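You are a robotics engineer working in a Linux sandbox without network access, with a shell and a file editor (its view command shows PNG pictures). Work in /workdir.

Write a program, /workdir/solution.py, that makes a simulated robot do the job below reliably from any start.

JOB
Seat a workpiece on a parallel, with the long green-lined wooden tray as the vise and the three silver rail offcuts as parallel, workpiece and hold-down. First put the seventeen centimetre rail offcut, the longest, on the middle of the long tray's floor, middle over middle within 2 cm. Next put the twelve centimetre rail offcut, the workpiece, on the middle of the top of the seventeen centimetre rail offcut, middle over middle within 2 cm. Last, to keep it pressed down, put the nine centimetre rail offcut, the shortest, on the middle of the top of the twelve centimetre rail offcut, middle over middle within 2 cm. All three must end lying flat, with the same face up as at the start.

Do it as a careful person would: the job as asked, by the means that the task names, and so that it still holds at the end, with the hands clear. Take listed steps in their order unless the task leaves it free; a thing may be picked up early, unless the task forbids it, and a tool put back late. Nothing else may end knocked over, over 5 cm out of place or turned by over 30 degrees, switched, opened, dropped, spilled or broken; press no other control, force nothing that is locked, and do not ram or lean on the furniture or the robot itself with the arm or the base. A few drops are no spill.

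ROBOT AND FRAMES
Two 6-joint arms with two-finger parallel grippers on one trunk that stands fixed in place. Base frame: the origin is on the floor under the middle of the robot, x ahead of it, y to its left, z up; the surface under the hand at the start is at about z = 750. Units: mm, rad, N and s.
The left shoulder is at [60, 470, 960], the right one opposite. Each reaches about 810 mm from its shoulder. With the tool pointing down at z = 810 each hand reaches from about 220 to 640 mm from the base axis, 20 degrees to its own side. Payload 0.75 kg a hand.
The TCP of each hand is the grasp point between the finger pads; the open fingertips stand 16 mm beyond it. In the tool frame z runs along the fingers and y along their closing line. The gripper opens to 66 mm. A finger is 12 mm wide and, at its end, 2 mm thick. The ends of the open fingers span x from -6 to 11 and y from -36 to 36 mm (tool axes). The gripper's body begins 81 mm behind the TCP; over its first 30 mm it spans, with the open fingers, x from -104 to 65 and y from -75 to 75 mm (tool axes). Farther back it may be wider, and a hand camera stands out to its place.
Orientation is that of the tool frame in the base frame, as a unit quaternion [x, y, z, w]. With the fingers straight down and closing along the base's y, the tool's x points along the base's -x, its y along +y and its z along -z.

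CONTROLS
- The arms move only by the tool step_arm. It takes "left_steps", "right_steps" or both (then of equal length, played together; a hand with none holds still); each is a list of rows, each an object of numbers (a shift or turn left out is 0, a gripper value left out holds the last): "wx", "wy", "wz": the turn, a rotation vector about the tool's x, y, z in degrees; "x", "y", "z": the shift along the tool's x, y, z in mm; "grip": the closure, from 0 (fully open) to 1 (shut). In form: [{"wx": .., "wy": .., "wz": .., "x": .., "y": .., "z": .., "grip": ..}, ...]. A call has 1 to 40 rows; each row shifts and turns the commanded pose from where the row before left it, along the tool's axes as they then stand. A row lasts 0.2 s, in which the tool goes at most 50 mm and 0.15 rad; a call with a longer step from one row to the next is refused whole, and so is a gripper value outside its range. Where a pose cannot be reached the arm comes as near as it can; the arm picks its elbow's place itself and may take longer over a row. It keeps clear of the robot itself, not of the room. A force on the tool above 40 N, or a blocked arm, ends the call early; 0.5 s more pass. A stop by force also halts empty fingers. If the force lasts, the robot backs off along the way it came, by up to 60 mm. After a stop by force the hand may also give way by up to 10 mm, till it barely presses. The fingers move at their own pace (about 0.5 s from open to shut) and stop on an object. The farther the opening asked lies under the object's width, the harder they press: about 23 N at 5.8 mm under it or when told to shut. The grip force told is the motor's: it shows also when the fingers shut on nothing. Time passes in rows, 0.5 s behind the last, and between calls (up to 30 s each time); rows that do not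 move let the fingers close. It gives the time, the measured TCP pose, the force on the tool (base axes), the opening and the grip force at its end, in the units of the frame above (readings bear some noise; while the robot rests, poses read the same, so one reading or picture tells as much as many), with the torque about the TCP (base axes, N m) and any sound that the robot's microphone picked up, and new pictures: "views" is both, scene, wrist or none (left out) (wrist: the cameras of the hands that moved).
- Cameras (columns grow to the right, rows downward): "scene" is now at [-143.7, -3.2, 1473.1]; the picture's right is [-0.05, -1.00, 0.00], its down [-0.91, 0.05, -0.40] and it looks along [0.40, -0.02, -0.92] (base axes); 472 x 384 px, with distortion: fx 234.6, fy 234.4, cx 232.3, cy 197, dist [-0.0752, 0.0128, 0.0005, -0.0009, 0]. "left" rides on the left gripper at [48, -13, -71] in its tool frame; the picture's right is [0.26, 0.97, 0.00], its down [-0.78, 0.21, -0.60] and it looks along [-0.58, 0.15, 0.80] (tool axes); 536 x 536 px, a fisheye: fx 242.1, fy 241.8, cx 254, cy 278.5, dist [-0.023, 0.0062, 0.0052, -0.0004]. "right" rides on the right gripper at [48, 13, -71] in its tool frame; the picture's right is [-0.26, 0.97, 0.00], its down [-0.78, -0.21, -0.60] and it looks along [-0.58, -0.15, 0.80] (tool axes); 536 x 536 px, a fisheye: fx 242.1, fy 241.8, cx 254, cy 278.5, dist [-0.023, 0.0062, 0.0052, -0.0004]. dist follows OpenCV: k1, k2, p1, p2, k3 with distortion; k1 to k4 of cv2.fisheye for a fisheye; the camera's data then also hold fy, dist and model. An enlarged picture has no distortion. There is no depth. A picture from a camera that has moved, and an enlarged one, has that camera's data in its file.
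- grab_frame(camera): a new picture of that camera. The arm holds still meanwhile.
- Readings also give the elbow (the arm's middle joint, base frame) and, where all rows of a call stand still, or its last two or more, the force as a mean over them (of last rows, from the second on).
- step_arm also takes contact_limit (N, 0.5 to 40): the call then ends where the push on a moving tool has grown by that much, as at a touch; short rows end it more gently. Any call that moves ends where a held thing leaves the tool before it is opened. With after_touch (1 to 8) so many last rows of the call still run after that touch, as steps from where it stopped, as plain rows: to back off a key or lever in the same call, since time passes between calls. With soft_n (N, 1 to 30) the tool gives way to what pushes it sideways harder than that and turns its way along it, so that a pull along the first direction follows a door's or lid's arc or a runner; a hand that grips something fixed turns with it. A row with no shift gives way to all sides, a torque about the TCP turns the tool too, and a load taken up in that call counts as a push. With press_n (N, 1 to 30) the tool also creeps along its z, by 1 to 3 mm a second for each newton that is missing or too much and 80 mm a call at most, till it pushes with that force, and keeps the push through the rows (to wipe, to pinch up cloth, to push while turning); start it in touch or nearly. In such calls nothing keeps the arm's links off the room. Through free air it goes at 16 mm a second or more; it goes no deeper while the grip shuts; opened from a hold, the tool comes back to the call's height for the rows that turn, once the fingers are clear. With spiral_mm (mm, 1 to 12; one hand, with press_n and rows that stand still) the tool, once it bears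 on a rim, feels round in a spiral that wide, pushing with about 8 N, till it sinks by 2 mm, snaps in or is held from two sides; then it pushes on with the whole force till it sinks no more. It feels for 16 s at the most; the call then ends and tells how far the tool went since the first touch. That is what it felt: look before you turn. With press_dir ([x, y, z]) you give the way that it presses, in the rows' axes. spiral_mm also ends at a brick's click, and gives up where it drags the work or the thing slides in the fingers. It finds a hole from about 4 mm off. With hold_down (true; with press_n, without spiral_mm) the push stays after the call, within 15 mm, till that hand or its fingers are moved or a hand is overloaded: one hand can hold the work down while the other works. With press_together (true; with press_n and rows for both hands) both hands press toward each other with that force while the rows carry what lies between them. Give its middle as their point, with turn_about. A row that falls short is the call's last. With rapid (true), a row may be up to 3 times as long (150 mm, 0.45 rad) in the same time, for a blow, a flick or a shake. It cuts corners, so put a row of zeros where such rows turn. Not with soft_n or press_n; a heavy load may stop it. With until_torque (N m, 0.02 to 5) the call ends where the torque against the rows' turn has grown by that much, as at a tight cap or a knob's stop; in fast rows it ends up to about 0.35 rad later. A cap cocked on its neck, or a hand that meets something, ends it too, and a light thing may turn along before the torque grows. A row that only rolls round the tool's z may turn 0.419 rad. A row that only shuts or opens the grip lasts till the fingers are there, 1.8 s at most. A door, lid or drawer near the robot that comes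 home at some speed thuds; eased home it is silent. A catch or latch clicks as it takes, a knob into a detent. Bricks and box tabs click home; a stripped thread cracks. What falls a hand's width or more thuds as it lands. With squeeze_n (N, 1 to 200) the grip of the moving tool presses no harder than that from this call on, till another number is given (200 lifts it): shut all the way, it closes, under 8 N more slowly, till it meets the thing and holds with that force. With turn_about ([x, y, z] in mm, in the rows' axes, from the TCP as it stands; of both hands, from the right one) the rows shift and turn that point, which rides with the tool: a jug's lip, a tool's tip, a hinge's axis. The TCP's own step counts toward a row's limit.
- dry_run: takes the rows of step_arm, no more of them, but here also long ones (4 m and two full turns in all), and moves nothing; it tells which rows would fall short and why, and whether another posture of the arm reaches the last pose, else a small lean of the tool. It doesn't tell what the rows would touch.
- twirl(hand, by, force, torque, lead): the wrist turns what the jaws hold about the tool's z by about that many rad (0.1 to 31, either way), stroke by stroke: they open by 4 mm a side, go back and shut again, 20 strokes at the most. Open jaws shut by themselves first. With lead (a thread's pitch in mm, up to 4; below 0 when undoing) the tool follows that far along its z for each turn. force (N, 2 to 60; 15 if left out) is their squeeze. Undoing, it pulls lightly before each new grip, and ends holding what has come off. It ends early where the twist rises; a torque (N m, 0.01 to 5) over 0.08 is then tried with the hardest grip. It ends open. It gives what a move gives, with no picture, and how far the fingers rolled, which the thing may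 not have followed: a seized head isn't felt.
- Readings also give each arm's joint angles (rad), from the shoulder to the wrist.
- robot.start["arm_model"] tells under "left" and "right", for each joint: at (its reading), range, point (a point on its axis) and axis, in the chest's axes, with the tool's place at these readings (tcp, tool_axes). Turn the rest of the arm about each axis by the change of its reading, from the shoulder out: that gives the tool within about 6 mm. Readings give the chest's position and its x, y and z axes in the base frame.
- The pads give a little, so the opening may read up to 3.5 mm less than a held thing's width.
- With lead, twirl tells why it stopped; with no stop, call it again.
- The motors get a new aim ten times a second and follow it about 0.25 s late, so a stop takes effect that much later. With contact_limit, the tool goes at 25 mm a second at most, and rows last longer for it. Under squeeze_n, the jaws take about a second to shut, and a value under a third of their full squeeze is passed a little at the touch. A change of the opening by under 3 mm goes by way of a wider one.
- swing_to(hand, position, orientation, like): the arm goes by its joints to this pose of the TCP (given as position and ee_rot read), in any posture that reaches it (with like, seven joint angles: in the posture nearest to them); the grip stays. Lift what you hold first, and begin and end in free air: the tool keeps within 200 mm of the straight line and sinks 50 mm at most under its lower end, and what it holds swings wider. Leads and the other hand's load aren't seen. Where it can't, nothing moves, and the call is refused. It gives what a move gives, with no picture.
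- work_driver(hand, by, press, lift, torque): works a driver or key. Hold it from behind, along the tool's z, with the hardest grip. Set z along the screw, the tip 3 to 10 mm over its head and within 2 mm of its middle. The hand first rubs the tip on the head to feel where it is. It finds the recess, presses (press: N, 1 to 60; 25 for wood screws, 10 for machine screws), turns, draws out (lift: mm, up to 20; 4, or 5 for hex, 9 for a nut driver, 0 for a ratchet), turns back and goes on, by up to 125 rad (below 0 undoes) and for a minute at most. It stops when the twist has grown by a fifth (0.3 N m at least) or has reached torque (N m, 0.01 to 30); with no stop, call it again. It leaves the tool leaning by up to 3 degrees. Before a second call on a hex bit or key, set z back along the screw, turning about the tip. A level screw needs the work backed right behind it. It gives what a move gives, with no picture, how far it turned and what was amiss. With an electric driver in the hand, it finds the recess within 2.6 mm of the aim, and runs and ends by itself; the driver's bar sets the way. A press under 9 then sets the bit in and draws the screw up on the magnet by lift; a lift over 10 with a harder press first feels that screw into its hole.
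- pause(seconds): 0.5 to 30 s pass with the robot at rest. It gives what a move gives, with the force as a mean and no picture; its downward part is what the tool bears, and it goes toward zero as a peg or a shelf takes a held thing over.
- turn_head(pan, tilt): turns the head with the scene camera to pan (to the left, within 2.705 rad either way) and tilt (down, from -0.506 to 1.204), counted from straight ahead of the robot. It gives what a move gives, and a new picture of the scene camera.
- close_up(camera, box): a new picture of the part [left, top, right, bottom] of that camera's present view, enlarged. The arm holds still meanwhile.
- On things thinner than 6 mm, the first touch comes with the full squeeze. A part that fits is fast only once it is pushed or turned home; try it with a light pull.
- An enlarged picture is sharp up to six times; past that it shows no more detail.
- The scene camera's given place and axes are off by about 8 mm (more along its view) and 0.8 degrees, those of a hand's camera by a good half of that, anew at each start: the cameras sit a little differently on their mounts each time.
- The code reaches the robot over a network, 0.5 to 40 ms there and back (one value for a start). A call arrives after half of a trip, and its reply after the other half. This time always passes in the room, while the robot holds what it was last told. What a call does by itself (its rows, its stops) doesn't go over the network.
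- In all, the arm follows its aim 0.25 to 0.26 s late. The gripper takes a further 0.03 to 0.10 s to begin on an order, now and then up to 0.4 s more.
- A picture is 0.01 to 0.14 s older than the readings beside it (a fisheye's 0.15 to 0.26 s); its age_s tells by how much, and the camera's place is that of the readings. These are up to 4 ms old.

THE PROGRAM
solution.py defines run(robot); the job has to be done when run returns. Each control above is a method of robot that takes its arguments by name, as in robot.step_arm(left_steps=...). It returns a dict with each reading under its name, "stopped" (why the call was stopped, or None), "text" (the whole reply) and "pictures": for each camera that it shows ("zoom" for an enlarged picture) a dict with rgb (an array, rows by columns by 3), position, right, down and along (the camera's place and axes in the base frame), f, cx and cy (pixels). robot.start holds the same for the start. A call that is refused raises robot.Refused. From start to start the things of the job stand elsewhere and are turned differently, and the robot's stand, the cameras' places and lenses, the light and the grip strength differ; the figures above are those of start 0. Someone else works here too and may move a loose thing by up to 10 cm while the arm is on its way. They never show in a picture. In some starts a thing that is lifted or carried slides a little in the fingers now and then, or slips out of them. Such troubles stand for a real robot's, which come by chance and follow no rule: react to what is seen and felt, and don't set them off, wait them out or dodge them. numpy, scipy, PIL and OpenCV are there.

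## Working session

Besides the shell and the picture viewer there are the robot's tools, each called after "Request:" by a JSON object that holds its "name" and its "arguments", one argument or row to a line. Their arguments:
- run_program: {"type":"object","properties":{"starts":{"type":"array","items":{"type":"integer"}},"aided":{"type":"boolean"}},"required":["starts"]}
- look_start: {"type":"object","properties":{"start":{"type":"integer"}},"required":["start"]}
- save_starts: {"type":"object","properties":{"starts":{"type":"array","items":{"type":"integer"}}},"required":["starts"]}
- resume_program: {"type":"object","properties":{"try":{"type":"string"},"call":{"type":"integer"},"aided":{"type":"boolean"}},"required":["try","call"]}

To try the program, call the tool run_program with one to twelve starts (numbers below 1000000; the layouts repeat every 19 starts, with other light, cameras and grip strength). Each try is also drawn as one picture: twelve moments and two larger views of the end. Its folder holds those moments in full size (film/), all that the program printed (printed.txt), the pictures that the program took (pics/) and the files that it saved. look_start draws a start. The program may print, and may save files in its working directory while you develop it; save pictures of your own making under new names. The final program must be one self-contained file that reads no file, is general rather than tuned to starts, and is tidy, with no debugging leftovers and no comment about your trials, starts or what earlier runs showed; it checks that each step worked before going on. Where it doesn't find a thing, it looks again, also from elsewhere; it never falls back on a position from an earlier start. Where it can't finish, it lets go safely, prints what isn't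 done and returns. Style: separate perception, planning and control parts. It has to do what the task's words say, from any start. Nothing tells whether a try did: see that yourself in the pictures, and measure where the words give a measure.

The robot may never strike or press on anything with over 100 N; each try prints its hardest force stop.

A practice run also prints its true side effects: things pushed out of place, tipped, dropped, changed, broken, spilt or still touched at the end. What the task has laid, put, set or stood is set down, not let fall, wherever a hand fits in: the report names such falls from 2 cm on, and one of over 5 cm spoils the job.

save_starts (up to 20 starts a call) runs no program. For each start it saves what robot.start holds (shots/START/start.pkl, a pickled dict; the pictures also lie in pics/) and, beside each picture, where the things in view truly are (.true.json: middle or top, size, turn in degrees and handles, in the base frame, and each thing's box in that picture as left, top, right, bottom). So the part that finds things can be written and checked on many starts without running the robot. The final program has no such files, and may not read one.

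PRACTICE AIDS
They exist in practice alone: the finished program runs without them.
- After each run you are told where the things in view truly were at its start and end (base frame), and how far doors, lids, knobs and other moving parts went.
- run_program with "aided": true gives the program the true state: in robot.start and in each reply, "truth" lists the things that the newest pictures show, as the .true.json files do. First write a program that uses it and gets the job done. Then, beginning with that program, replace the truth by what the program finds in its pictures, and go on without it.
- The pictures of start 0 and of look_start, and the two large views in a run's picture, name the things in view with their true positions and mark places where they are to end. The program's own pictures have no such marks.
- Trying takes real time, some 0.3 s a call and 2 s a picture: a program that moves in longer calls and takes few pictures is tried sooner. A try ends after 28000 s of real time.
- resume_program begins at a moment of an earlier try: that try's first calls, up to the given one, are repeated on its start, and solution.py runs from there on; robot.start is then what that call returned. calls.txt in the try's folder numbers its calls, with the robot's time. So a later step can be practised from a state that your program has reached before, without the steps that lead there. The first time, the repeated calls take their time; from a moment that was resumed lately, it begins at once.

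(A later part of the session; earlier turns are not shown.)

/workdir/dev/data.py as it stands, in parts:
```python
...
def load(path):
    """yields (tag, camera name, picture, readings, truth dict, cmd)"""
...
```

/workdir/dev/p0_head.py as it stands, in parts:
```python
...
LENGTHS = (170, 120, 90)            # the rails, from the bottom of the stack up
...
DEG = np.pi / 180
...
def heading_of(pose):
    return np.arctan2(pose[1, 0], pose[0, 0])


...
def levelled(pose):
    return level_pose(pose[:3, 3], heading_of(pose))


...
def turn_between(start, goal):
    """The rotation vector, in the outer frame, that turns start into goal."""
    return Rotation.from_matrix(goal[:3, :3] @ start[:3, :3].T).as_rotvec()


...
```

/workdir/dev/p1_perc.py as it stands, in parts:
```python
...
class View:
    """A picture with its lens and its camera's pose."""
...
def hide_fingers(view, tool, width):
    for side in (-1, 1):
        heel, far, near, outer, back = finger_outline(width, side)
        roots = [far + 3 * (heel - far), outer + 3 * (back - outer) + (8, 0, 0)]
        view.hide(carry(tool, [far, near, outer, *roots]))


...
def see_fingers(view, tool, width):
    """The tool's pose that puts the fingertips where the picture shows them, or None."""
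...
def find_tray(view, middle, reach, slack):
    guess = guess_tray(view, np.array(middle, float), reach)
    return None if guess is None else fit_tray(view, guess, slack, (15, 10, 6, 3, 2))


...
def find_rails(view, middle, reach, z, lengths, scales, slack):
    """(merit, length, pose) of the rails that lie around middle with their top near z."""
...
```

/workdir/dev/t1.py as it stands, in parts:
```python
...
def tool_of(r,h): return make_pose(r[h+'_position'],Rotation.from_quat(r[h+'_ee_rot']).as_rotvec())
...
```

```bash
cd /workdir; cat dev/p1_perc.py
```

```text
# --------------------------------------------------------------------------- perception

# Outline of a fingertip as the hand camera sees it: tool x, distance behind the pad, tool z.
FINGER_OUTLINE = np.array([(-8.0, 0, -8.0), (-2.3, 0, 16.0), (7.3, 0, 16.0),
                           (7.3, 2.0, 16.0), (13.0, 12.0, -8.0)])
FISHEYE_RADIUS = 255                # px; a hand camera's picture is dark beyond
FAINTEST_EDGE = 0.05                # step in log brightness that still counts as an edge


def sample(image, pixels):
    """The image's values at these pixels, which may come in any shape."""
    flat = pixels.reshape(-1, 2).astype(np.float32)
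    padded = np.resize(flat, (-(-len(flat) // 1024), 1024, 2))
    values = cv2.remap(image, padded, None, cv2.INTER_LINEAR, borderMode=cv2.BORDER_REPLICATE)
    return values.ravel()[:len(flat)].reshape(pixels.shape[:-1])


class View:
    """A picture with its lens and its camera's pose."""

    def __init__(self, picture):
        axes = np.column_stack([picture["right"], picture["down"], picture["along"]])
        self.pose = make_pose(picture["position"], Rotation.from_matrix(axes).as_rotvec())
        self.focal = np.array([picture["f"], picture.get("fy", picture["f"])])
        self.centre = np.array([picture["cx"], picture["cy"]])
        self.fisheye = picture.get("model") == "fisheye"
        self.dist = np.array(picture.get("dist", np.zeros(5)), float)
        colours = cv2.GaussianBlur(np.asarray(picture["rgb"], np.float32), (0, 0), 0.9)
        self.red, self.green, self.blue = cv2.split(np.log(colours + 12))
        self.light = np.log(colours.mean(axis=2) + 12)
        self.clear = np.zeros_like(self.light)      # 1 where nothing hides the table
        self.clear[2:-2, 2:-2] = 1
        if self.fisheye:
            rows, columns = np.indices(self.light.shape)
            outside = np.hypot(columns - self.centre[0], rows - self.centre[1]) > FISHEYE_RADIUS
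            self.clear[outside] = 0

    def project(self, points):
        """The pixels of points in the base frame."""
        local = (np.asarray(points, float) - self.pose[:3, 3]) @ self.pose[:3, :3]
        if self.fisheye:
            radius = np.hypot(local[..., 0], local[..., 1]) + 1e-9
            angle = np.arctan2(radius, local[..., 2])
            flat = local[..., :2] * (angle * self._stretch(angle) / radius)[..., None]
        else:
            flat = local[..., :2] / np.maximum(local[..., 2:], 1.0)
            square = (flat ** 2).sum(axis=-1, keepdims=True)
            flat = flat * (1 + self.dist[0] * square + self.dist[1] * square ** 2)
        return flat * self.focal + self.centre

    def _stretch(self, angle):
        return np.polyval([*self.dist[3::-1], 1], np.minimum(angle, 1.3) ** 2)

    def sees(self, pixels):
        return sample(self.clear, pixels) > 0.99

    def hide(self, corners):
        """Marks the convex body with these corners as standing in the way of the view."""
        share = np.linspace(0, 1, 8)[:, None, None, None]
        pixels = self.project(share * corners[:, None] + (1 - share) * corners[None])
        hull = cv2.convexHull(pixels.reshape(-1, 2).astype(np.int32))
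        cv2.fillConvexPoly(self.clear, hull, 0)
        cv2.polylines(self.clear, [hull], True, 0, 5)

    def plan_pixels(self, frame, xs, ys):
        """The pixels of a grid in the frame's xy plane, with x down the rows."""
        x, y = np.meshgrid(xs, ys, indexing="ij")
        return self.project(carry(frame, np.stack([x, y, np.zeros_like(x)], axis=-1)))


@dataclass
class Edges:
    """Points on a thing's straight edges, in its own frame."""
    points: np.ndarray
    along: np.ndarray
    rising: np.ndarray              # across the edge, toward its side of higher values
    group: np.ndarray

    @staticmethod
    def of(lines, spacing):
        """Samples lines given as (start, end, rising, group)."""
        rows = []
        for start, end, rising, group in lines:
            start, end = np.array(start, float), np.array(end, float)
            length = np.linalg.norm(end - start)
            count = max(4, int(length / spacing))
            rows += [(start + (end - start) * (i + 0.5) / count, (end - start) / length,
                      rising, group) for i in range(count)]
        return Edges(*map(np.array, zip(*rows)))

    def in_view(self, view, pose):
        """Each point's pixel, its edge's normal in the picture, and pixels per mm across it."""
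        pixels = view.project(carry(pose, self.points))
        tangent = view.project(carry(pose, self.points + self.along)) - pixels
        normal = tangent[:, ::-1] * (1, -1) / np.linalg.norm(tangent, axis=1, keepdims=True)
        scale = ((view.project(carry(pose, self.points + self.rising)) - pixels) * normal).sum(1)
        return pixels, normal * np.sign(scale)[:, None], np.abs(scale)


@dataclass
class Fit:
    pose: np.ndarray
    support: dict                   # per group of edges, the share of points borne out
    shown: dict                     # per group of edges, the share of points in view


def rail_edges(length):
    """The borders of the two bright bands on top of a rail."""
    end = length / 2
    lines = []
    for side in (-1, 1):
        for y, rising, group in ((HALF, -1, "side"), (SLOT, 1, "slot")):
            lines.append(((2 - end, side * y, HALF), (end - 2, side * y, HALF),
                          (0, side * rising, 0), group))
        for x, group in ((-end, "back"), (end, "front")):
            lines.append(((x, side * (SLOT + 1), HALF), (x, side * (HALF - 1), HALF),
                          (-np.sign(x), 0, 0), group))
    return Edges.of(lines, 4.0)


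def tray_edges(eye):
    """The border of the green as seen from eye (tray frame): a wall's foot, or the rim's top."""
    lines = []
    for axis, side in product((0, 1), (-1, 1)):
        outward, along = np.eye(3)[axis] * side, np.eye(3)[1 - axis]
        middle = outward * FLOOR_HALF[axis]
        if eye @ outward > FLOOR_HALF[axis]:
            middle[2] = RIM - 1
        reach = along * (FLOOR_HALF[1 - axis] - 8)
        lines.append((middle - reach, middle + reach, -outward, ("end", "side")[axis]))
    return Edges.of(lines, 3.0)


def finger_outline(width, side):
    x, behind, z = FINGER_OUTLINE.T
    return np.column_stack([x, side * (width / 2 + behind), z])


def finger_edges(width):
    lines = []
    for side in (-1, 1):
        heel, far, near, outer, back = finger_outline(width, side)
        lines += [(heel, far, (-1, 0, 0), side), (far, near, (0, -side, 0), side),
                  (outer, back, (1, 0, 0), side)]
    return Edges.of(lines, 1.2)


def hide_fingers(view, tool, width):
    for side in (-1, 1):
        heel, far, near, outer, back = finger_outline(width, side)
        roots = [far + 3 * (heel - far), outer + 3 * (back - outer) + (8, 0, 0)]
        view.hide(carry(tool, [far, near, outer, *roots]))


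def hide_rail(view, rail, length):
    view.hide(carry(rail, grid((-length / 2, length / 2), (-HALF, HALF), (-HALF, HALF))))


def nearest_edges(image, pixels, normal, reach):
    """How far along its normal (px) each pixel's edge lies, and how strong it is there."""
    steps = np.arange(-reach.max() - 1.5, reach.max() + 1.6, 0.5)
    line = pixels[:, None] + normal[:, None] * steps[:, None]
    beside = (normal[:, ::-1] * (1.2, -1.2))[:, None]
    profile = sum(sample(image, line + k * beside) for k in (-1, 0, 1)) / 3
    rise, steps = profile[:, 4:] - profile[:, :-4], steps[2:-2]
    weight = np.clip(1 - 0.5 * (steps / reach[:, None]) ** 2, 0, 1)
    weight[np.abs(steps) > reach[:, None]] = 0
    peak = (rise[:, 1:-1] >= rise[:, :-2]) & (rise[:, 1:-1] > rise[:, 2:])
    merit = (np.sqrt(np.maximum(rise, 0)) * weight)[:, 1:-1] * peak
    rows, best = np.arange(len(pixels)), merit.argmax(axis=1)
    before, at, after = (rise[rows, best + k] for k in range(3))
    fraction = np.clip(0.5 * (after - before) / np.maximum(2 * at - before - after, 1e-6), -1, 1)
    return steps[best + 1] + 0.5 * fraction, np.where(merit[rows, best] > 0, at, 0)


def fit_edges(view, image, edges, guess, spread, reaches):
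    """Moves a model from its guessed pose onto the edges of the image.

    spread tells how far the guess may be off along and about the model's own axes, reaches
    how far (mm) from the model edges are sought in each round.
    """
    spread, state, pose = np.array(spread, float), np.zeros(6), guess

    def pose_at(values):
        return guess @ make_pose(*np.split(values * spread, 2))

    def misfit(values):
        off = ((view.project(carry(pose_at(values), edges.points[used])) - aim) * across).sum(1)
        return np.concatenate([off * np.sqrt(weight), values * 1.5])

    for reach in reaches:
        pixels, normal, scale = edges.in_view(view, pose)
        span = np.clip(reach * scale, 2.0, 30.0)
        offset, strength = nearest_edges(image, pixels, normal, span)
        used = view.sees(pixels) & (strength > FAINTEST_EDGE)
        if used.sum() < 12:
            break
        aim, across = (pixels + normal * offset[:, None])[used], normal[used]
        weight = np.ones(used.sum())
        for _ in range(3):
            state = least_squares(misfit, state, method="lm", max_nfev=30).x
            off = misfit(state)[:-6] / np.sqrt(weight)
            weight = 1 / (1 + (off / (0.3 * span[used])) ** 2) ** 2
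        pose = pose_at(state)
    pixels, normal, scale = edges.in_view(view, pose)
    offset, strength = nearest_edges(image, pixels, normal, np.clip(1.5 * scale, 2.5, 30.0))
    shown = view.sees(pixels)
    good = shown & (strength > FAINTEST_EDGE) & (np.abs(offset) < np.maximum(1.2, 0.8 * scale))
    groups = {name: edges.group == name for name in set(edges.group.tolist())}
    return Fit(pose, {name: good[of].sum() / max(shown[of].sum(), 1) for name, of in groups.items()},
               {name: shown[of].mean() for name, of in groups.items()})


def best_match(view, edges, poses):
    """Of many poses, the one that puts the model's edges on the clearest steps in brightness."""
    smooth = cv2.GaussianBlur(view.light, (0, 0), 1.5)
    sizes = {name: (edges.group == name).sum() for name in set(edges.group.tolist())}
    weight = np.array([sizes[name] ** -0.5 for name in edges.group.tolist()])
    normal = edges.in_view(view, poses[len(poses) // 2])[1]
    pixels = view.project(np.einsum("kij,nj->kni", poses[:, :3, :3], edges.points)
                          + poses[:, None, :3, 3])
    rise = sample(smooth, pixels + 2 * normal) - sample(smooth, pixels - 2 * normal)
    return poses[((np.tanh(rise / 0.2) * view.sees(pixels)) @ weight).argmax()]


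def see_fingers(view, tool, width):
    """The tool's pose that puts the fingertips where the picture shows them, or None."""
    edges = finger_edges(width)
    shifts = grid(np.arange(-12, 12.1), np.arange(-10, 10.1), np.arange(-8, 8.1, 2))
    guess = best_match(view, edges, np.array([tool @ make_pose(shift) for shift in shifts]))
    fit = fit_edges(view, view.light, edges, guess, (4, 4, 4, *[0.3 * DEG] * 3), (2, 1.5, 1))
    return fit.pose if min(fit.support.values()) > 0.6 else None


def guess_tray(view, middle, reach):
    """The level pose for which most green-to-wood borders around middle vote."""
    step = 2.0
    ticks = np.arange(-reach, reach + step, step)
    pixels = view.plan_pixels(make_pose((*middle, FLOOR_Z)), ticks, ticks)
    greenness = np.minimum(view.green - view.red, view.green - view.blue)
    green = cv2.GaussianBlur((sample(greenness, pixels) > 0.17).astype(np.float32), (0, 0), 1.5)
    wood = (sample(view.red - view.blue, pixels) > 0.2) & view.sees(pixels)
    slope = np.stack(np.gradient(green), axis=-1)
    border = (np.abs(green - 0.5) < 0.2) & (cv2.dilate(wood.astype(np.uint8), np.ones((5, 5))) > 0)
    points = ticks[np.argwhere(border)]
    inward = slope[border] / (np.linalg.norm(slope[border], axis=1, keepdims=True) + 1e-9)
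    best, best_votes = None, 60
    for heading in np.arange(0, np.pi, 1.5 * DEG):
        axes = level_pose((0, 0, 0), heading)[:2, :2]
        local, facing = points @ axes, inward @ axes
        place, votes, among = np.zeros(2), 0, np.ones(len(points), bool)
        for axis in (1, 0):
            voters = among & (np.abs(facing[:, axis]) > 0.96)
            asked = local[voters, axis] + np.sign(facing[voters, axis]) * FLOOR_HALF[axis]
            tally = np.histogram(asked, np.append(ticks, ticks[-1] + step) - step / 2)[0]
            tally = gaussian_filter1d(tally.astype(float), 2.5) * 2.5 * np.sqrt(2 * np.pi)
            place[axis], votes = ticks[tally.argmax()], votes + tally.max()
            among = np.abs(local[:, axis] - place[axis]) < FLOOR_HALF[axis]
        if votes > best_votes:
            best, best_votes = level_pose((*(middle + axes @ place), FLOOR_Z), heading), votes
    return best


def fit_tray(view, guess, slack, reaches):
    """The tray's pose near the guess, or None. slack: how far height and tilt may be off."""
    edges = tray_edges(carry(inverse(guess), view.pose[:3, 3]))
    fit = fit_edges(view, view.green - view.red, edges, guess,
                    (30, 30, slack[0], slack[1], slack[1], 10 * DEG), reaches)
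    support, shown = fit.support, fit.shown
    enough = support["side"] > 0.6 and shown["side"] > 0.2 and support["end"] * shown["end"] > 0.06
    return fit.pose if enough else None


def find_tray(view, middle, reach, slack):
    guess = guess_tray(view, np.array(middle, float), reach)
    return None if guess is None else fit_tray(view, guess, slack, (15, 10, 6, 3, 2))


def stripe_evidence(plan):
    """Per cell of a plan (1 mm cells), how much the row around it looks like a rail's top."""
    rise = np.tanh(gaussian_filter1d(plan, 1.0, axis=1, order=1) / 0.05)
    up, down = maximum_filter1d(rise, 3, axis=1), maximum_filter1d(-rise, 3, axis=1)
    outer = np.minimum(np.roll(up, 12, axis=1), np.roll(down, -12, axis=1))
    slot = np.minimum(np.roll(down, 3, axis=1), np.roll(up, -3, axis=1))
    return 0.55 * outer + 0.45 * slot


def stripe_candidates(view, middle, z, reach, most):
    """Level poses, in the plane at height z, of places that look like part of a rail's top."""
    ticks = np.arange(-reach, reach + 1.0)
    pixels = view.plan_pixels(make_pose((*middle, z)), ticks, ticks)
    colour = np.ptp([view.red, view.green, view.blue], axis=0)
    grey = cv2.blur((view.sees(pixels) & (sample(colour, pixels) < 0.4)).astype(np.float32), (15, 15))
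    plan, size = np.dstack([sample(view.light, pixels), grey]), int(2.83 * reach) | 1
    found = []
    for heading in np.arange(0, np.pi, 4 * DEG):
        axes = level_pose((0, 0, 0), heading)[:2, :2]
        back = np.column_stack([axes[::-1, ::-1], reach - axes[::-1].sum(axis=1) * (size // 2)])
        turned = cv2.warpAffine(plan, back, (size, size), flags=cv2.INTER_LINEAR | cv2.WARP_INVERSE_MAP)
        merit = stripe_evidence(cv2.blur(turned[..., 0], (1, 9))) * (turned[..., 1] > 0.8)
        merit = cv2.blur(merit, (1, 70))
        for cell in np.argwhere((merit > 0.5) & (merit == cv2.dilate(merit, np.ones((41, 9))))):
            place = middle + axes @ (cell - size // 2)
            found.append((merit[tuple(cell)], level_pose((*place, z), heading)))
    kept = []
    for _, pose in sorted(found, key=lambda entry: -entry[0]):
        offsets = (np.abs(carry(inverse(other), pose[:3, 3])) for other in kept)
        if len(kept) < most and not any(x < 45 and y < 6 for x, y, _ in offsets):
            kept.append(pose)
    return kept


def slide_to_ends(view, stripe, length, scales):
    """The pose of a rail of this length on a stripe; it may look smaller or larger by scales."""
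    best, best_merit = None, -np.inf
    xs, ys = np.arange(-220, 221.0), np.arange(-18, 19.0)
    bands = (np.abs(ys) > SLOT + 1) & (np.abs(ys) < HALF - 1)
    for turn in np.arange(-4, 4.1, 1.0) * DEG:
        frame = stripe @ level_pose((0, 0, 0), turn)
        plan = sample(view.light, view.plan_pixels(frame, xs, ys))
        total = np.cumsum(stripe_evidence(cv2.blur(plan, (1, 3)))[:, len(ys) // 2])
        rise = np.tanh(gaussian_filter1d(plan[:, bands].mean(axis=1), 1.2, order=1) / 0.08)
        for span in sorted({round(length * scale) for scale in scales}):
            first = np.arange(len(xs) // 2 - span, len(xs) // 2)
            last = first + span
            beyond = total[first - 3] - total[first - 18] + total[last + 18] - total[last + 3]
            merit = (2 * (total[last] - total[first]) / span - beyond / 30
                     + 0.5 * (rise[first] - rise[last]))
            if merit.max() > best_merit:
                best_merit, best = merit.max(), frame.copy()
                top = carry(frame, (xs[first[merit.argmax()]] + span / 2, 0, 0))
                eye = view.pose[:3, 3]
                best[:3, 3] = eye + (top - eye) * length / span - (0, 0, HALF)
    return best


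def fit_rail(view, guess, length, slack, reaches=(4, 3, 2, 1.5)):
    """Fits a rail near the guess. slack: how far its height and its pitch may be off."""
    return fit_edges(view, view.light, rail_edges(length), guess,
                     (20, 20, slack[0], 0.1 * DEG, slack[1], 10 * DEG), reaches)


def rail_merit(fit, ends=2):
    """From 0 to 1, how well the picture bears out a rail and so many of its ends."""
    tips = sorted((fit.support[end] * (fit.shown[end] > 0.4) for end in ("back", "front")),
                  reverse=True)[:ends]
    if fit.shown["side"] < 0.25 or fit.support["side"] < 0.5 or min(tips) < 0.3:
        return 0.0
    return 0.45 * fit.support["side"] + 0.3 * fit.support["slot"] + 0.25 * np.mean(tips)


def find_rails(view, middle, reach, z, lengths, scales, slack):
    """(merit, length, pose) of the rails that lie around middle with their top near z."""
    found = []
    for stripe in stripe_candidates(view, np.array(middle, float), z, reach, 8):
        for length in lengths:
            fit = fit_rail(view, slide_to_ends(view, stripe, length, scales), length, slack)
            found.append((rail_merit(fit), length, fit.pose))
    return sorted((entry for entry in found if entry[0] > 0.6), key=lambda entry: -entry[0])
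```

```bash
cd /workdir; cat dev/t1.py; echo ------; cat dev/data.py; echo ------; cat dev/mont.py; echo -----; cat dev/v4.py; echo -----; cat solution.py
```

```text
import sys,time,pickle;sys.path.insert(0,'dev')
exec(open('dev/p0_head.py').read()+open('dev/p1_perc.py').read())
from data import *;from mont import mont
np.set_printoptions(precision=1,suppress=True,linewidth=200)
def tool_of(r,h): return make_pose(r[h+'_position'],Rotation.from_quat(r[h+'_ee_rot']).as_rotvec())
def draw(view,rgb,edges,pose,S=2,col=(0,0,255)):
    im=cv2.resize((255*(rgb[...,::-1]/255)**0.6).astype(np.uint8),None,fx=S,fy=S,interpolation=cv2.INTER_CUBIC)
    for uv in view.project(carry(pose,edges.points)): cv2.circle(im,tuple(np.round((uv+.5)*S-.5).astype(int).tolist()),1,col,-1)
    return im
------
import pickle,glob,numpy as np
def load(path):
    """yields (tag, camera name, picture, readings, truth dict, cmd)"""
    L=pickle.load(open(path,'rb'));T={};out=[]
    for e in L:
        tag,r=e[:2]
        if 'right_position' in r:last=r
        for t in r.get('truth',[]):
            if 'centre' in t: T[t['name'].split()[0]]=t
        if tag=='start':continue
        for k,p in r.get('pictures',{}).items(): out.append((tag,k,p,last,dict(T),e[2] if len(e)>2 else None))
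    return out
------
import sys,cv2,numpy as np
def mont(ims,cols,out,scale=1,labels=None):
    ims=[cv2.resize(i,None,fx=scale,fy=scale,interpolation=cv2.INTER_AREA if scale<1 else cv2.INTER_CUBIC) if scale!=1 else i.copy() for i in ims]
    H=max(i.shape[0] for i in ims);W=max(i.shape[1] for i in ims)
    rows=(len(ims)+cols-1)//cols
    o=np.zeros((rows*H,cols*W,3),np.uint8)
    for j,im in enumerate(ims):
        if labels: cv2.putText(im,str(labels[j]),(3,14),0,0.45,(0,255,255),1)
        o[(j//cols)*H:(j//cols)*H+im.shape[0],(j%cols)*W:(j%cols)*W+im.shape[1]]=im
    cv2.imwrite(out,o)
if __name__=='__main__':
    mont([cv2.imread(f) for f in sys.argv[4:]],int(sys.argv[2]),sys.argv[1],float(sys.argv[3]),[f.split('/')[-1][:-4] for f in sys.argv[4:]])
-----
import sys,glob;sys.path.insert(0,'dev')
from cam import *;from data import *
np.set_printoptions(precision=1,suppress=True,linewidth=200)
f=sorted(glob.glob('runs/006*/log.pkl'))[0]
am=pickle.load(open(f,'rb'))[0][1]['arm_model']['right']
def fk(q):
    R=np.eye(3);t=np.zeros(3);ax=[];pt=[]
    for a,p,d in zip(am['axis'],am['point'],np.array(q)-am['at']):
        if not any(a):continue
        a=np.array(a)/np.linalg.norm(a);p=np.array(p)
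        ax.append(R@a);pt.append(R@p+t)
        r=Rot.from_rotvec(a*d).as_matrix();t=R@(p-r@p)+t;R=R@r
    tcp=R@am['tcp']+t
    return tcp+[0,0,960],np.array([np.r_[np.cross(a,tcp-p),a] for a,p in zip(ax,pt)]).T
lastq=None
for (tag,k,p,r,T,cmd) in load(f):
    c=Cam(p);tr=dict(top=[*T['capture']['centre'][:2],755],yaw=T['capture']['yaw'])
    x,e,n=fit_tray(c,tr);tcp=np.array(r[k+'_position'])
    d=x[:3]+Rot.from_rotvec(x[3:]).apply(tcp-c.pos)-(tcp-c.pos)
    q=np.array(r['right_joint angles']);t,J=fk(q)
    err=np.r_[cmd[k][0]-tcp,(Rot.from_quat(cmd[k][1])*Rot.from_quat(r['right_ee_rot']).inv()).as_rotvec()]
    dq=np.delete(q-(q if lastq is None else lastq),2);lastq=q
    print(cmd[k][0],'r-c',tcp-cmd[k][0],'true-r',d,np.degrees(x[3:]),'dq',np.round(dq*1000).astype(int),'off',np.round(np.linalg.solve(J,err)*1000).astype(int))
print(t-tcp)
-----
import os, sys, time, pickle, re
import numpy as np
from scipy.spatial.transform import Rotation as Rot
LOG=[]
def down(yaw,pitch=0,lean=0):
    return Rot.from_euler('y',lean,degrees=True)*Rot.from_euler('z',yaw,degrees=True)*Rot.from_euler('y',-pitch,degrees=True)*Rot.from_quat([0,1,0,0])
def rows(p0,R0,p1,R1,step=40,turn=0.14):
    p0=np.array(p0,float);p1=np.array(p1,float)
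    rv=(R0.inv()*R1).as_rotvec()
    n=int(max(1,np.ceil(np.linalg.norm(p1-p0)/step-1e-6),np.ceil(np.linalg.norm(rv)/turn)))
    out=[];R=R0
    for i in range(n):
        d=R.inv().apply((p1-p0)/n); w=np.degrees(rv/n)
        out.append(dict(x=d[0],y=d[1],z=d[2],wx=w[0],wy=w[1],wz=w[2])); R=R*Rot.from_rotvec(rv/n)
    return out
def run(robot):
    s=robot.start; LOG.append(('start',s,None))
    cmd={h:(np.array(s[h+'_position']),Rot.from_quat(s[h+'_ee_rot'])) for h in('left','right')}
    T={}
    def rec(tag,r):
        LOG.append((tag,r,{h:(c[0].copy(),c[1].as_quat()) for h,c in cmd.items()}))
        for t in r.get('truth',[]):
            if 'centre' in t: T[t['name'].split()[0]]=t
        return r
    rec('start',s)
    def go(h,p1,R1,tag='go',step=40,**k):
        rw=rows(*cmd[h],p1,R1,step); cmd[h]=(np.array(p1,float),R1)
        return rec(tag,robot.step_arm(**{h+'_steps':rw+[{}]*3},**k))
    go('left',[300,400,1030],down(0))
    h='right';p=np.array([*T['capture']['centre'][:2],900.])
    go(h,p,down(90),'step',views='wrist')
    p[2]=830; go(h,p,down(90),'step',views='wrist')
    rad=p-[60,-470,p[2]];rad/=np.linalg.norm(rad);tan=np.array([-rad[1],rad[0],0])
    for d in (tan,rad,np.array([0,0,1.])):
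        for k in (1,1,1,1,-1,-1,-1,-1,-1,-1,1,1):
            p=p+d*k*(4 if d[2]==0 else 7); go(h,p,down(90),'step',views='wrist')
    for y in (92,94,96,94,92,90): go(h,p,down(y),'step',views='wrist')
    def show(r): print(r['stopped'],r['t'],r['right_position'],r['right_ee_rot'],r['right_wrist_force'],cmd[h][0])
    p[2]=810; show(go(h,p,down(90)))
    p[2]=740; r=go(h,p,down(90),step=5,contact_limit=5); show(r); print(r['text'])
    show(robot.step_arm(right_steps=[{}]*3))
    show(robot.step_arm(right_steps=[{'z':-20}]*3+[{}]*3))
    show(robot.step_arm(right_steps=[{'z':20}]*2+[{}]*3))
    pickle.dump(LOG,open('log.pkl','wb'))
```

```bash
cd /workdir; python - <<'E'
import re
s=open('dev/p1_perc.py').read()
s=s.replace("""np.array([(-8.0, 0, -8.0), (-2.3, 0, 16.0), (7.3, 0, 16.0),
                           (7.3, 2.0, 16.0), (13.0, 12.0, -8.0)])""","""np.array([(-5.6, 0, -8.0), (-1.3, 0, 16.0), (8.0, 0, 16.0),
                           (8.0, 2.8, 16.0), (13.3, 11.8, -8.0)])""")
s=s.replace("np.arange(-8, 8.1, 2))","np.arange(-10, 12.1, 2))")
open('dev/p1_perc.py','w').write(s)
E
cat > dev/t3.py <<'E'
exec(open('dev/t1.py').read())
NM={170:'seventeen',120:'twelve',90:'nine'}
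for s in range(1,11):
    D=load(f'runs/005_start{s}/log.pkl')
    st=pickle.load(open(f'shots/{s}/start.pkl','rb'))
    tiles=[d for d in D if d[0]=='tile']
    T=tiles[-1][4]
    print('start',s)
    for (tag,k,p,r,_,cmd),y in zip(tiles,(-320,0,320)):
        t=time.time();v=View(p)
        tr=find_tray(v,(410,y),260,(10,1*DEG));t1=time.time()
        if tr is not None:
            print('  tray',y,tr[:3,3]-[*T['capture']['centre'][:2],755],round((np.degrees(heading_of(tr))-T['capture']['yaw'])%180-90,1))
        f=find_rails(v,(410,y),260,775,LENGTHS,(0.97,1,1.03),(8,0.5*DEG))
        for m,L,P in f:
            tt=T.get(NM[L])
            print('  ',y,round(m,2),L,P[:3,3],P[:3,3]-tt['centre'] if tt else None,round((np.degrees(heading_of(P))-tt['yaw'])%180-90,1) if tt else None)
        print('   time',round(t1-t,2),round(time.time()-t1,2))
E
python dev/t3.py
```

```text
start 1
   -320 1.0 120 [ 374.2 -400.2  762. ] [-9.8 -1.2 -1. ] -0.3
   -320 1.0 120 [ 374.2 -400.2  762.1] [-9.8 -1.2 -0.9] -0.3
   -320 0.64 120 [ 374.1 -384.6  762.3] [-9.9 14.4 -0.7] -0.2
   -320 0.62 90 [ 584.  -327.4  737.5] [ 179.  -551.4  -25.5] -86.0
   time 0.07 2.24
  tray 0 [-8.7 -2.  -0.6] 0.1
   0 1.0 90 [396.1 219.7 764.1] [-8.9 -4.3  1.1] -0.3
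   0 1.0 170 [ 234.1 -124.2  763.9] [-8.9 -1.2  0.9] -0.3
   0 1.0 170 [ 234.2 -124.2  763.8] [-8.8 -1.2  0.8] -0.3
   0 0.8 120 [411.6 219.9 763. ] [ 27.6 618.9   0. ] -0.4
   0 0.66 170 [ 219.  -124.3  762.9] [-24.   -1.3  -0.1] -0.5
   time 0.07 1.48
   320 1.0 90 [396.4 219.7 763.7] [-8.6 -4.3  0.7] -0.3
   time 0.06 1.16
start 2
   -320 1.0 120 [ 389.6 -236.7  759.9] [-14.4   7.3  -3.1] 0.0
   -320 1.0 120 [ 400.2 -241.7  744.8] [ -3.8   2.3 -18.2] 0.2
   -320 0.73 170 [ 399.9 -228.4  784.6] [  76.9 -154.4   21.6] -89.8
   -320 0.73 170 [ 399.8 -228.3  784.7] [  76.8 -154.3   21.7] -89.7
   time 0.07 1.91
  tray 0 [-14.8   6.9  -3.2] 0.3
   0 1.0 170 [309.  -67.4 761.1] [-14.    6.6  -1.9] -0.3
   0 1.0 170 [309.  -67.4 761.1] [-14.    6.6  -1.9] -0.3
   0 1.0 120 [ 390.1 -236.9  759.2] [-13.9   7.1  -3.8] 0.1
   0 1.0 90 [417.1 186.6 762.8] [-14.9   5.6  -0.2] -0.1
   0 1.0 120 [ 400.1 -241.6  745.2] [ -3.9   2.4 -17.8] 0.2
   0 0.68 170 [292.6 -67.4 762. ] [-30.4   6.6  -1. ] -0.2
   time 0.06 1.8
   320 1.0 90 [417.4 186.7 762.6] [-14.6   5.7  -0.4] -0.1
   320 0.66 170 [471.3 191.6 743. ] [148.3 265.6 -20. ] 89.7
   time 0.06 1.04
start 3
  tray -320 [1.2 1.8 6.4] 0.8
   -320 1.0 120 [ 274.7 -295.1  759. ] [11.7 -3.1 -4. ] 0.4
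   -320 0.69 90 [ 606.  -272.1  737.3] [ 194.  -599.1  -25.7] -86.8
   -320 0.6 170 [ 602.9 -273.5  740.9] [ 349.9 -300.5  -22.1] 0.8
   -320 0.6 120 [ 606.3 -286.5  737.5] [343.3   5.5 -25.5] -87.4
   time 0.06 1.46
  tray 0 [3.4 0.7 3.3] 0.8
   0 1.0 170 [256.1  26.  764.6] [ 3.1 -1.   1.6] 0.6
   0 1.0 170 [256.1  26.  764.6] [ 3.1 -1.   1.6] 0.6
   0 0.65 170 [241.6  26.1 762.5] [-11.4  -0.9  -0.5] 0.7
   time 0.07 1.42
   320 0.99 90 [398.6 319.2 780.9] [-13.4  -7.8  17.9] 0.6
   time 0.06 1.37
start 4
  tray -320 [-4.5 -9.1  6.6] -0.2
   -320 1.0 120 [ 288.6 -382.7  763.8] [-1.4 -8.7  0.8] -0.5
   time 0.06 2.02
  tray 0 [  1.2 -11.5  -2.5] -0.2
   0 1.0 90 [268.7 172.5 762.1] [  1.7 -12.5  -0.9] -0.4
   0 1.0 170 [236.  -68.6 761.4] [  1.  -10.6  -1.6] -0.2
   0 1.0 170 [236.  -68.6 761.4] [  1.  -10.6  -1.6] -0.2
   0 0.61 170 [220.5 -68.6 761. ] [-14.5 -10.6  -2. ] -0.2
   time 0.07 1.54
   320 1.0 90 [268.6 172.5 762.4] [  1.6 -12.5  -0.6] -0.4
   time 0.05 0.98
start 5
   -320 1.0 120 [ 315.4 -295.3  759.3] [-1.6  5.7 -3.7] 0.7
   -320 0.64 170 [ 603.5 -335.6  764.6] [ 346.5 -208.6    1.6] 6.1
   time 0.06 2.14
  tray 0 [-7.2  6.4  0.3] 1.1
   0 1.0 90 [299.5 247.2 762. ] [-7.5  5.2 -1. ] 0.7
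   0 1.0 170 [ 253.1 -122.2  760.9] [-3.9  4.8 -2.1] 0.4
   0 1.0 170 [ 253.1 -122.2  760.9] [-3.9  4.8 -2.1] 0.4
   0 0.67 170 [ 237.5 -122.3  761.1] [-19.5   4.7  -1.9] 0.4
   0 0.67 170 [ 237.5 -122.4  761. ] [-19.5   4.6  -2. ] 0.4
   time 0.07 1.74
   320 1.0 90 [299.2 247.  762.7] [-7.8  5.  -0.3] 0.6
   time 0.06 1.21
start 6
  tray -320 [  8.9 -14.8  16.5] 0.7
   -320 1.0 120 [ 372.4 -317.   788.9] [  2.4 -10.   25.9] -0.7
   -320 1.0 120 [ 372.5 -317.1  788.7] [  2.5 -10.1  25.7] -0.7
   -320 0.81 170 [ 410.1 -326.1  769.5] [ 127.1 -193.1    6.5] 89.6
   -320 0.81 170 [ 410.1 -326.1  769.5] [ 127.1 -193.1    6.5] 89.6
   time 0.07 2.21
  tray 0 [  8.5 -14.6  17. ] 0.5
   0 1.0 90 [381.8 116.6 784.8] [  3.8 -17.4  21.8] -0.2
   0 0.99 170 [ 290.1 -146.5  781.4] [  7.1 -13.5  18.4] -0.0
   0 0.99 170 [ 290.2 -146.5  781.3] [  7.2 -13.5  18.3] -0.0
   time 0.06 2.04
   320 1.0 90 [382.1 116.7 784.7] [  4.1 -17.3  21.7] -0.0
   time 0.06 1.14
start 7
   -320 1.0 120 [ 467.7 -242.5  782. ] [-5.3 -7.5 19. ] -0.7
   -320 1.0 120 [ 467.7 -242.5  782. ] [-5.3 -7.5 19. ] -0.7
   -320 0.86 170 [ 522.8 -256.3  743.4] [ 197.8 -205.3  -19.6] 89.1
   -320 0.85 170 [ 522.8 -256.3  743.4] [ 197.8 -205.3  -19.6] 89.1
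   -320 0.75 90 [ 579.8 -554.2  736.7] [ 246.8 -787.2  -26.3] 89.8
   time 0.06 2.11
  tray 0 [  5.2 -11.2   8.2] -0.4
   0 1.0 170 [330.8 -61.4 770. ] [  5.8 -10.4   7. ] -0.6
   0 1.0 120 [ 468.4 -242.8  781.2] [-4.6 -7.8 18.2] -0.7
   0 1.0 120 [ 468.4 -242.8  781.2] [-4.6 -7.8 18.2] -0.7
   0 1.0 90 [343.4 222.9 766.8] [ 10.4 -10.1   3.8] -0.6
   0 1.0 170 [330.8 -61.4 770. ] [  5.8 -10.4   7. ] -0.6
   0 0.86 170 [ 523.8 -256.7  742.1] [ 198.8 -205.7  -20.9] 89.4
   0 0.85 170 [ 524.2 -256.9  741.5] [ 199.2 -205.9  -21.5] 89.3
   0 0.74 170 [316.7 -61.8 767.1] [ -8.3 -10.8   4.1] -0.6
   0 0.74 170 [316.6 -61.8 767.2] [ -8.4 -10.8   4.2] -0.6
   time 0.06 2.11
   320 1.0 90 [343.6 223.  766.4] [ 10.6 -10.    3.4] -0.5
   time 0.05 1.28
start 8
  tray -320 [-1.2  5.2  1. ] 0.1
   -320 1.0 120 [ 304.5 -223.4  743.7] [ 11.5   0.6 -19.3] -0.3
   -320 1.0 120 [ 297.3 -219.6  756.2] [ 4.3  4.4 -6.8] -0.3
   -320 0.63 170 [ 581.8 -260.1  783.1] [ 347.8 -240.1   20.1] 4.9
   -320 0.62 170 [ 581.8 -260.1  783.1] [ 347.8 -240.1   20.1] 4.9
   time 0.07 1.67
  tray 0 [  7.2   1.8 -11.7] 0.3
   0 1.0 170 [244.5 -18.1 747.1] [ 10.5   1.9 -15.9] -0.3
   0 1.0 170 [244.5 -18.1 747.1] [ 10.5   1.9 -15.9] -0.3
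   0 1.0 120 [ 304.7 -223.6  743.4] [ 11.7   0.4 -19.6] -0.3
   0 1.0 90 [282.6 214.9 758. ] [ 5.6 -1.1 -5. ] -0.3
   0 1.0 120 [ 298.1 -220.2  754.6] [ 5.1  3.8 -8.4] -0.4
   0 0.62 170 [232.7 -17.2 739.1] [ -1.3   2.8 -23.9] -0.2
   time 0.06 2.01
   320 1.0 90 [283.  215.1 757.3] [ 6.  -0.9 -5.7] -0.3
   time 0.06 1.02
start 9
   -320 0.99 120 [ 410.9 -277.   786.6] [-15.1  14.   23.6] -0.5
   -320 0.99 120 [ 410.9 -277.   786.6] [-15.1  14.   23.6] -0.5
   -320 0.84 170 [ 466.2 -294.9  742.7] [ 237.2 -217.9  -20.3] 89.1
   -320 0.84 170 [ 466.2 -294.9  742.7] [ 237.2 -217.9  -20.3] 89.0
   -320 0.62 90 [ 603.4 -379.4  737.6] [ 282.4 -523.4  -25.4] -87.0
   time 0.07 1.82
  tray 0 [-8.  10.  15.9] 0.2
   0 1.0 170 [221.6 -66.5 777.4] [-7.4 10.5 14.4] -0.3
   0 1.0 90 [311.3 152.3 783.2] [-9.7  8.3 20.2] -0.2
   time 0.06 1.66
   320 1.0 90 [311.3 152.3 783.3] [-9.7  8.3 20.3] -0.1
   time 0.06 1.15
start 10
   -320 1.0 120 [ 433.5 -304.7  766.5] [0.5 5.3 3.5] -0.5
   -320 1.0 120 [ 433.7 -304.9  766.3] [0.7 5.1 3.3] -0.4
   time 0.03 1.08
  tray 0 [2.4 4.2 5.1] 0.1
   0 1.0 170 [302.5   5.2 766.1] [2.5 4.2 3.1] -0.4
   0 1.0 170 [302.5   5.2 766.1] [2.5 4.2 3.1] -0.4
   0 1.0 90 [292.7 159.  779.3] [-4.3  1.  16.3] -0.0
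   0 0.65 170 [286.9   5.3 765.6] [-13.1   4.3   2.6] -0.4
   0 0.65 170 [286.9   5.3 765.7] [-13.1   4.3   2.7] -0.4
   0 0.65 170 [329.7 163.2 760.4] [ 29.7 162.2  -2.6] 89.9
   time 0.06 1.39
  tray 320 [0.2 3.6 7.6] 0.1
   320 1.0 90 [292.5 159.1 779.2] [-4.5  1.1 16.2] -0.1
   320 0.65 170 [330.3 163.4 759.8] [ 30.3 162.4  -3.2] 89.9
   time 0.06 0.87
```

```bash
cd /workdir; cat > dev/t4.py <<'E'
exec(open('dev/t1.py').read())
NM={'seventeen':170,'twelve':120,'nine':90}
ims=[]
for s in range(1,11):
    D=load(f'runs/005_start{s}/log.pkl')
    print('start',s)
    for (tag,k,p,r,T,cmd) in D:
        if tag=='tile':continue
        v=View(p);tool=tool_of(r,k);w=r[k+'_width']
        t=time.time();f=see_fingers(v,tool,w);tf=time.time()-t
        hide_fingers(v,f if f is not None else tool,w)
        t=time.time()
        if tag=='tray':
            tr=find_tray(v,T['capture']['centre'][:2],200,(10,4*DEG))
            print('  ',tag,k,tool[:3,3],None if tr is None else (tr[:3,3]-[*T['capture']['centre'][:2],755],np.degrees(turn_between(levelled(tr),tr))),round(time.time()-t,2),round(tf,2))
        else:
            L=NM[tag];c=np.array(T[tag]['centre'])
            F=find_rails(v,c[:2]+(10,-10),130,775,[L],(0.88,0.92,0.96,1,1.04,1.08,1.12),(8,3*DEG))
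            print('  ',tag,k,tool[:3,3]-c,[(round(m,2),P[:3,3]-c,round((np.degrees(heading_of(P))-T[tag]['yaw'])%180-90,1)) for m,_,P in F[:2]],round(time.time()-t,2))
E
python dev/t4.py | sed 's/np.float64//g; s/array//g'
```

```text
start 1Traceback (most recent call last):
  File "/workdir/dev/t4.py", line 9, in <module>
    v=View(p);tool=tool_of(r,k);w=r[k+'_width']
                   ~~~~~~~^^^^^
  File "<string>", line 5, in tool_of
KeyError: 'scene_position'
```

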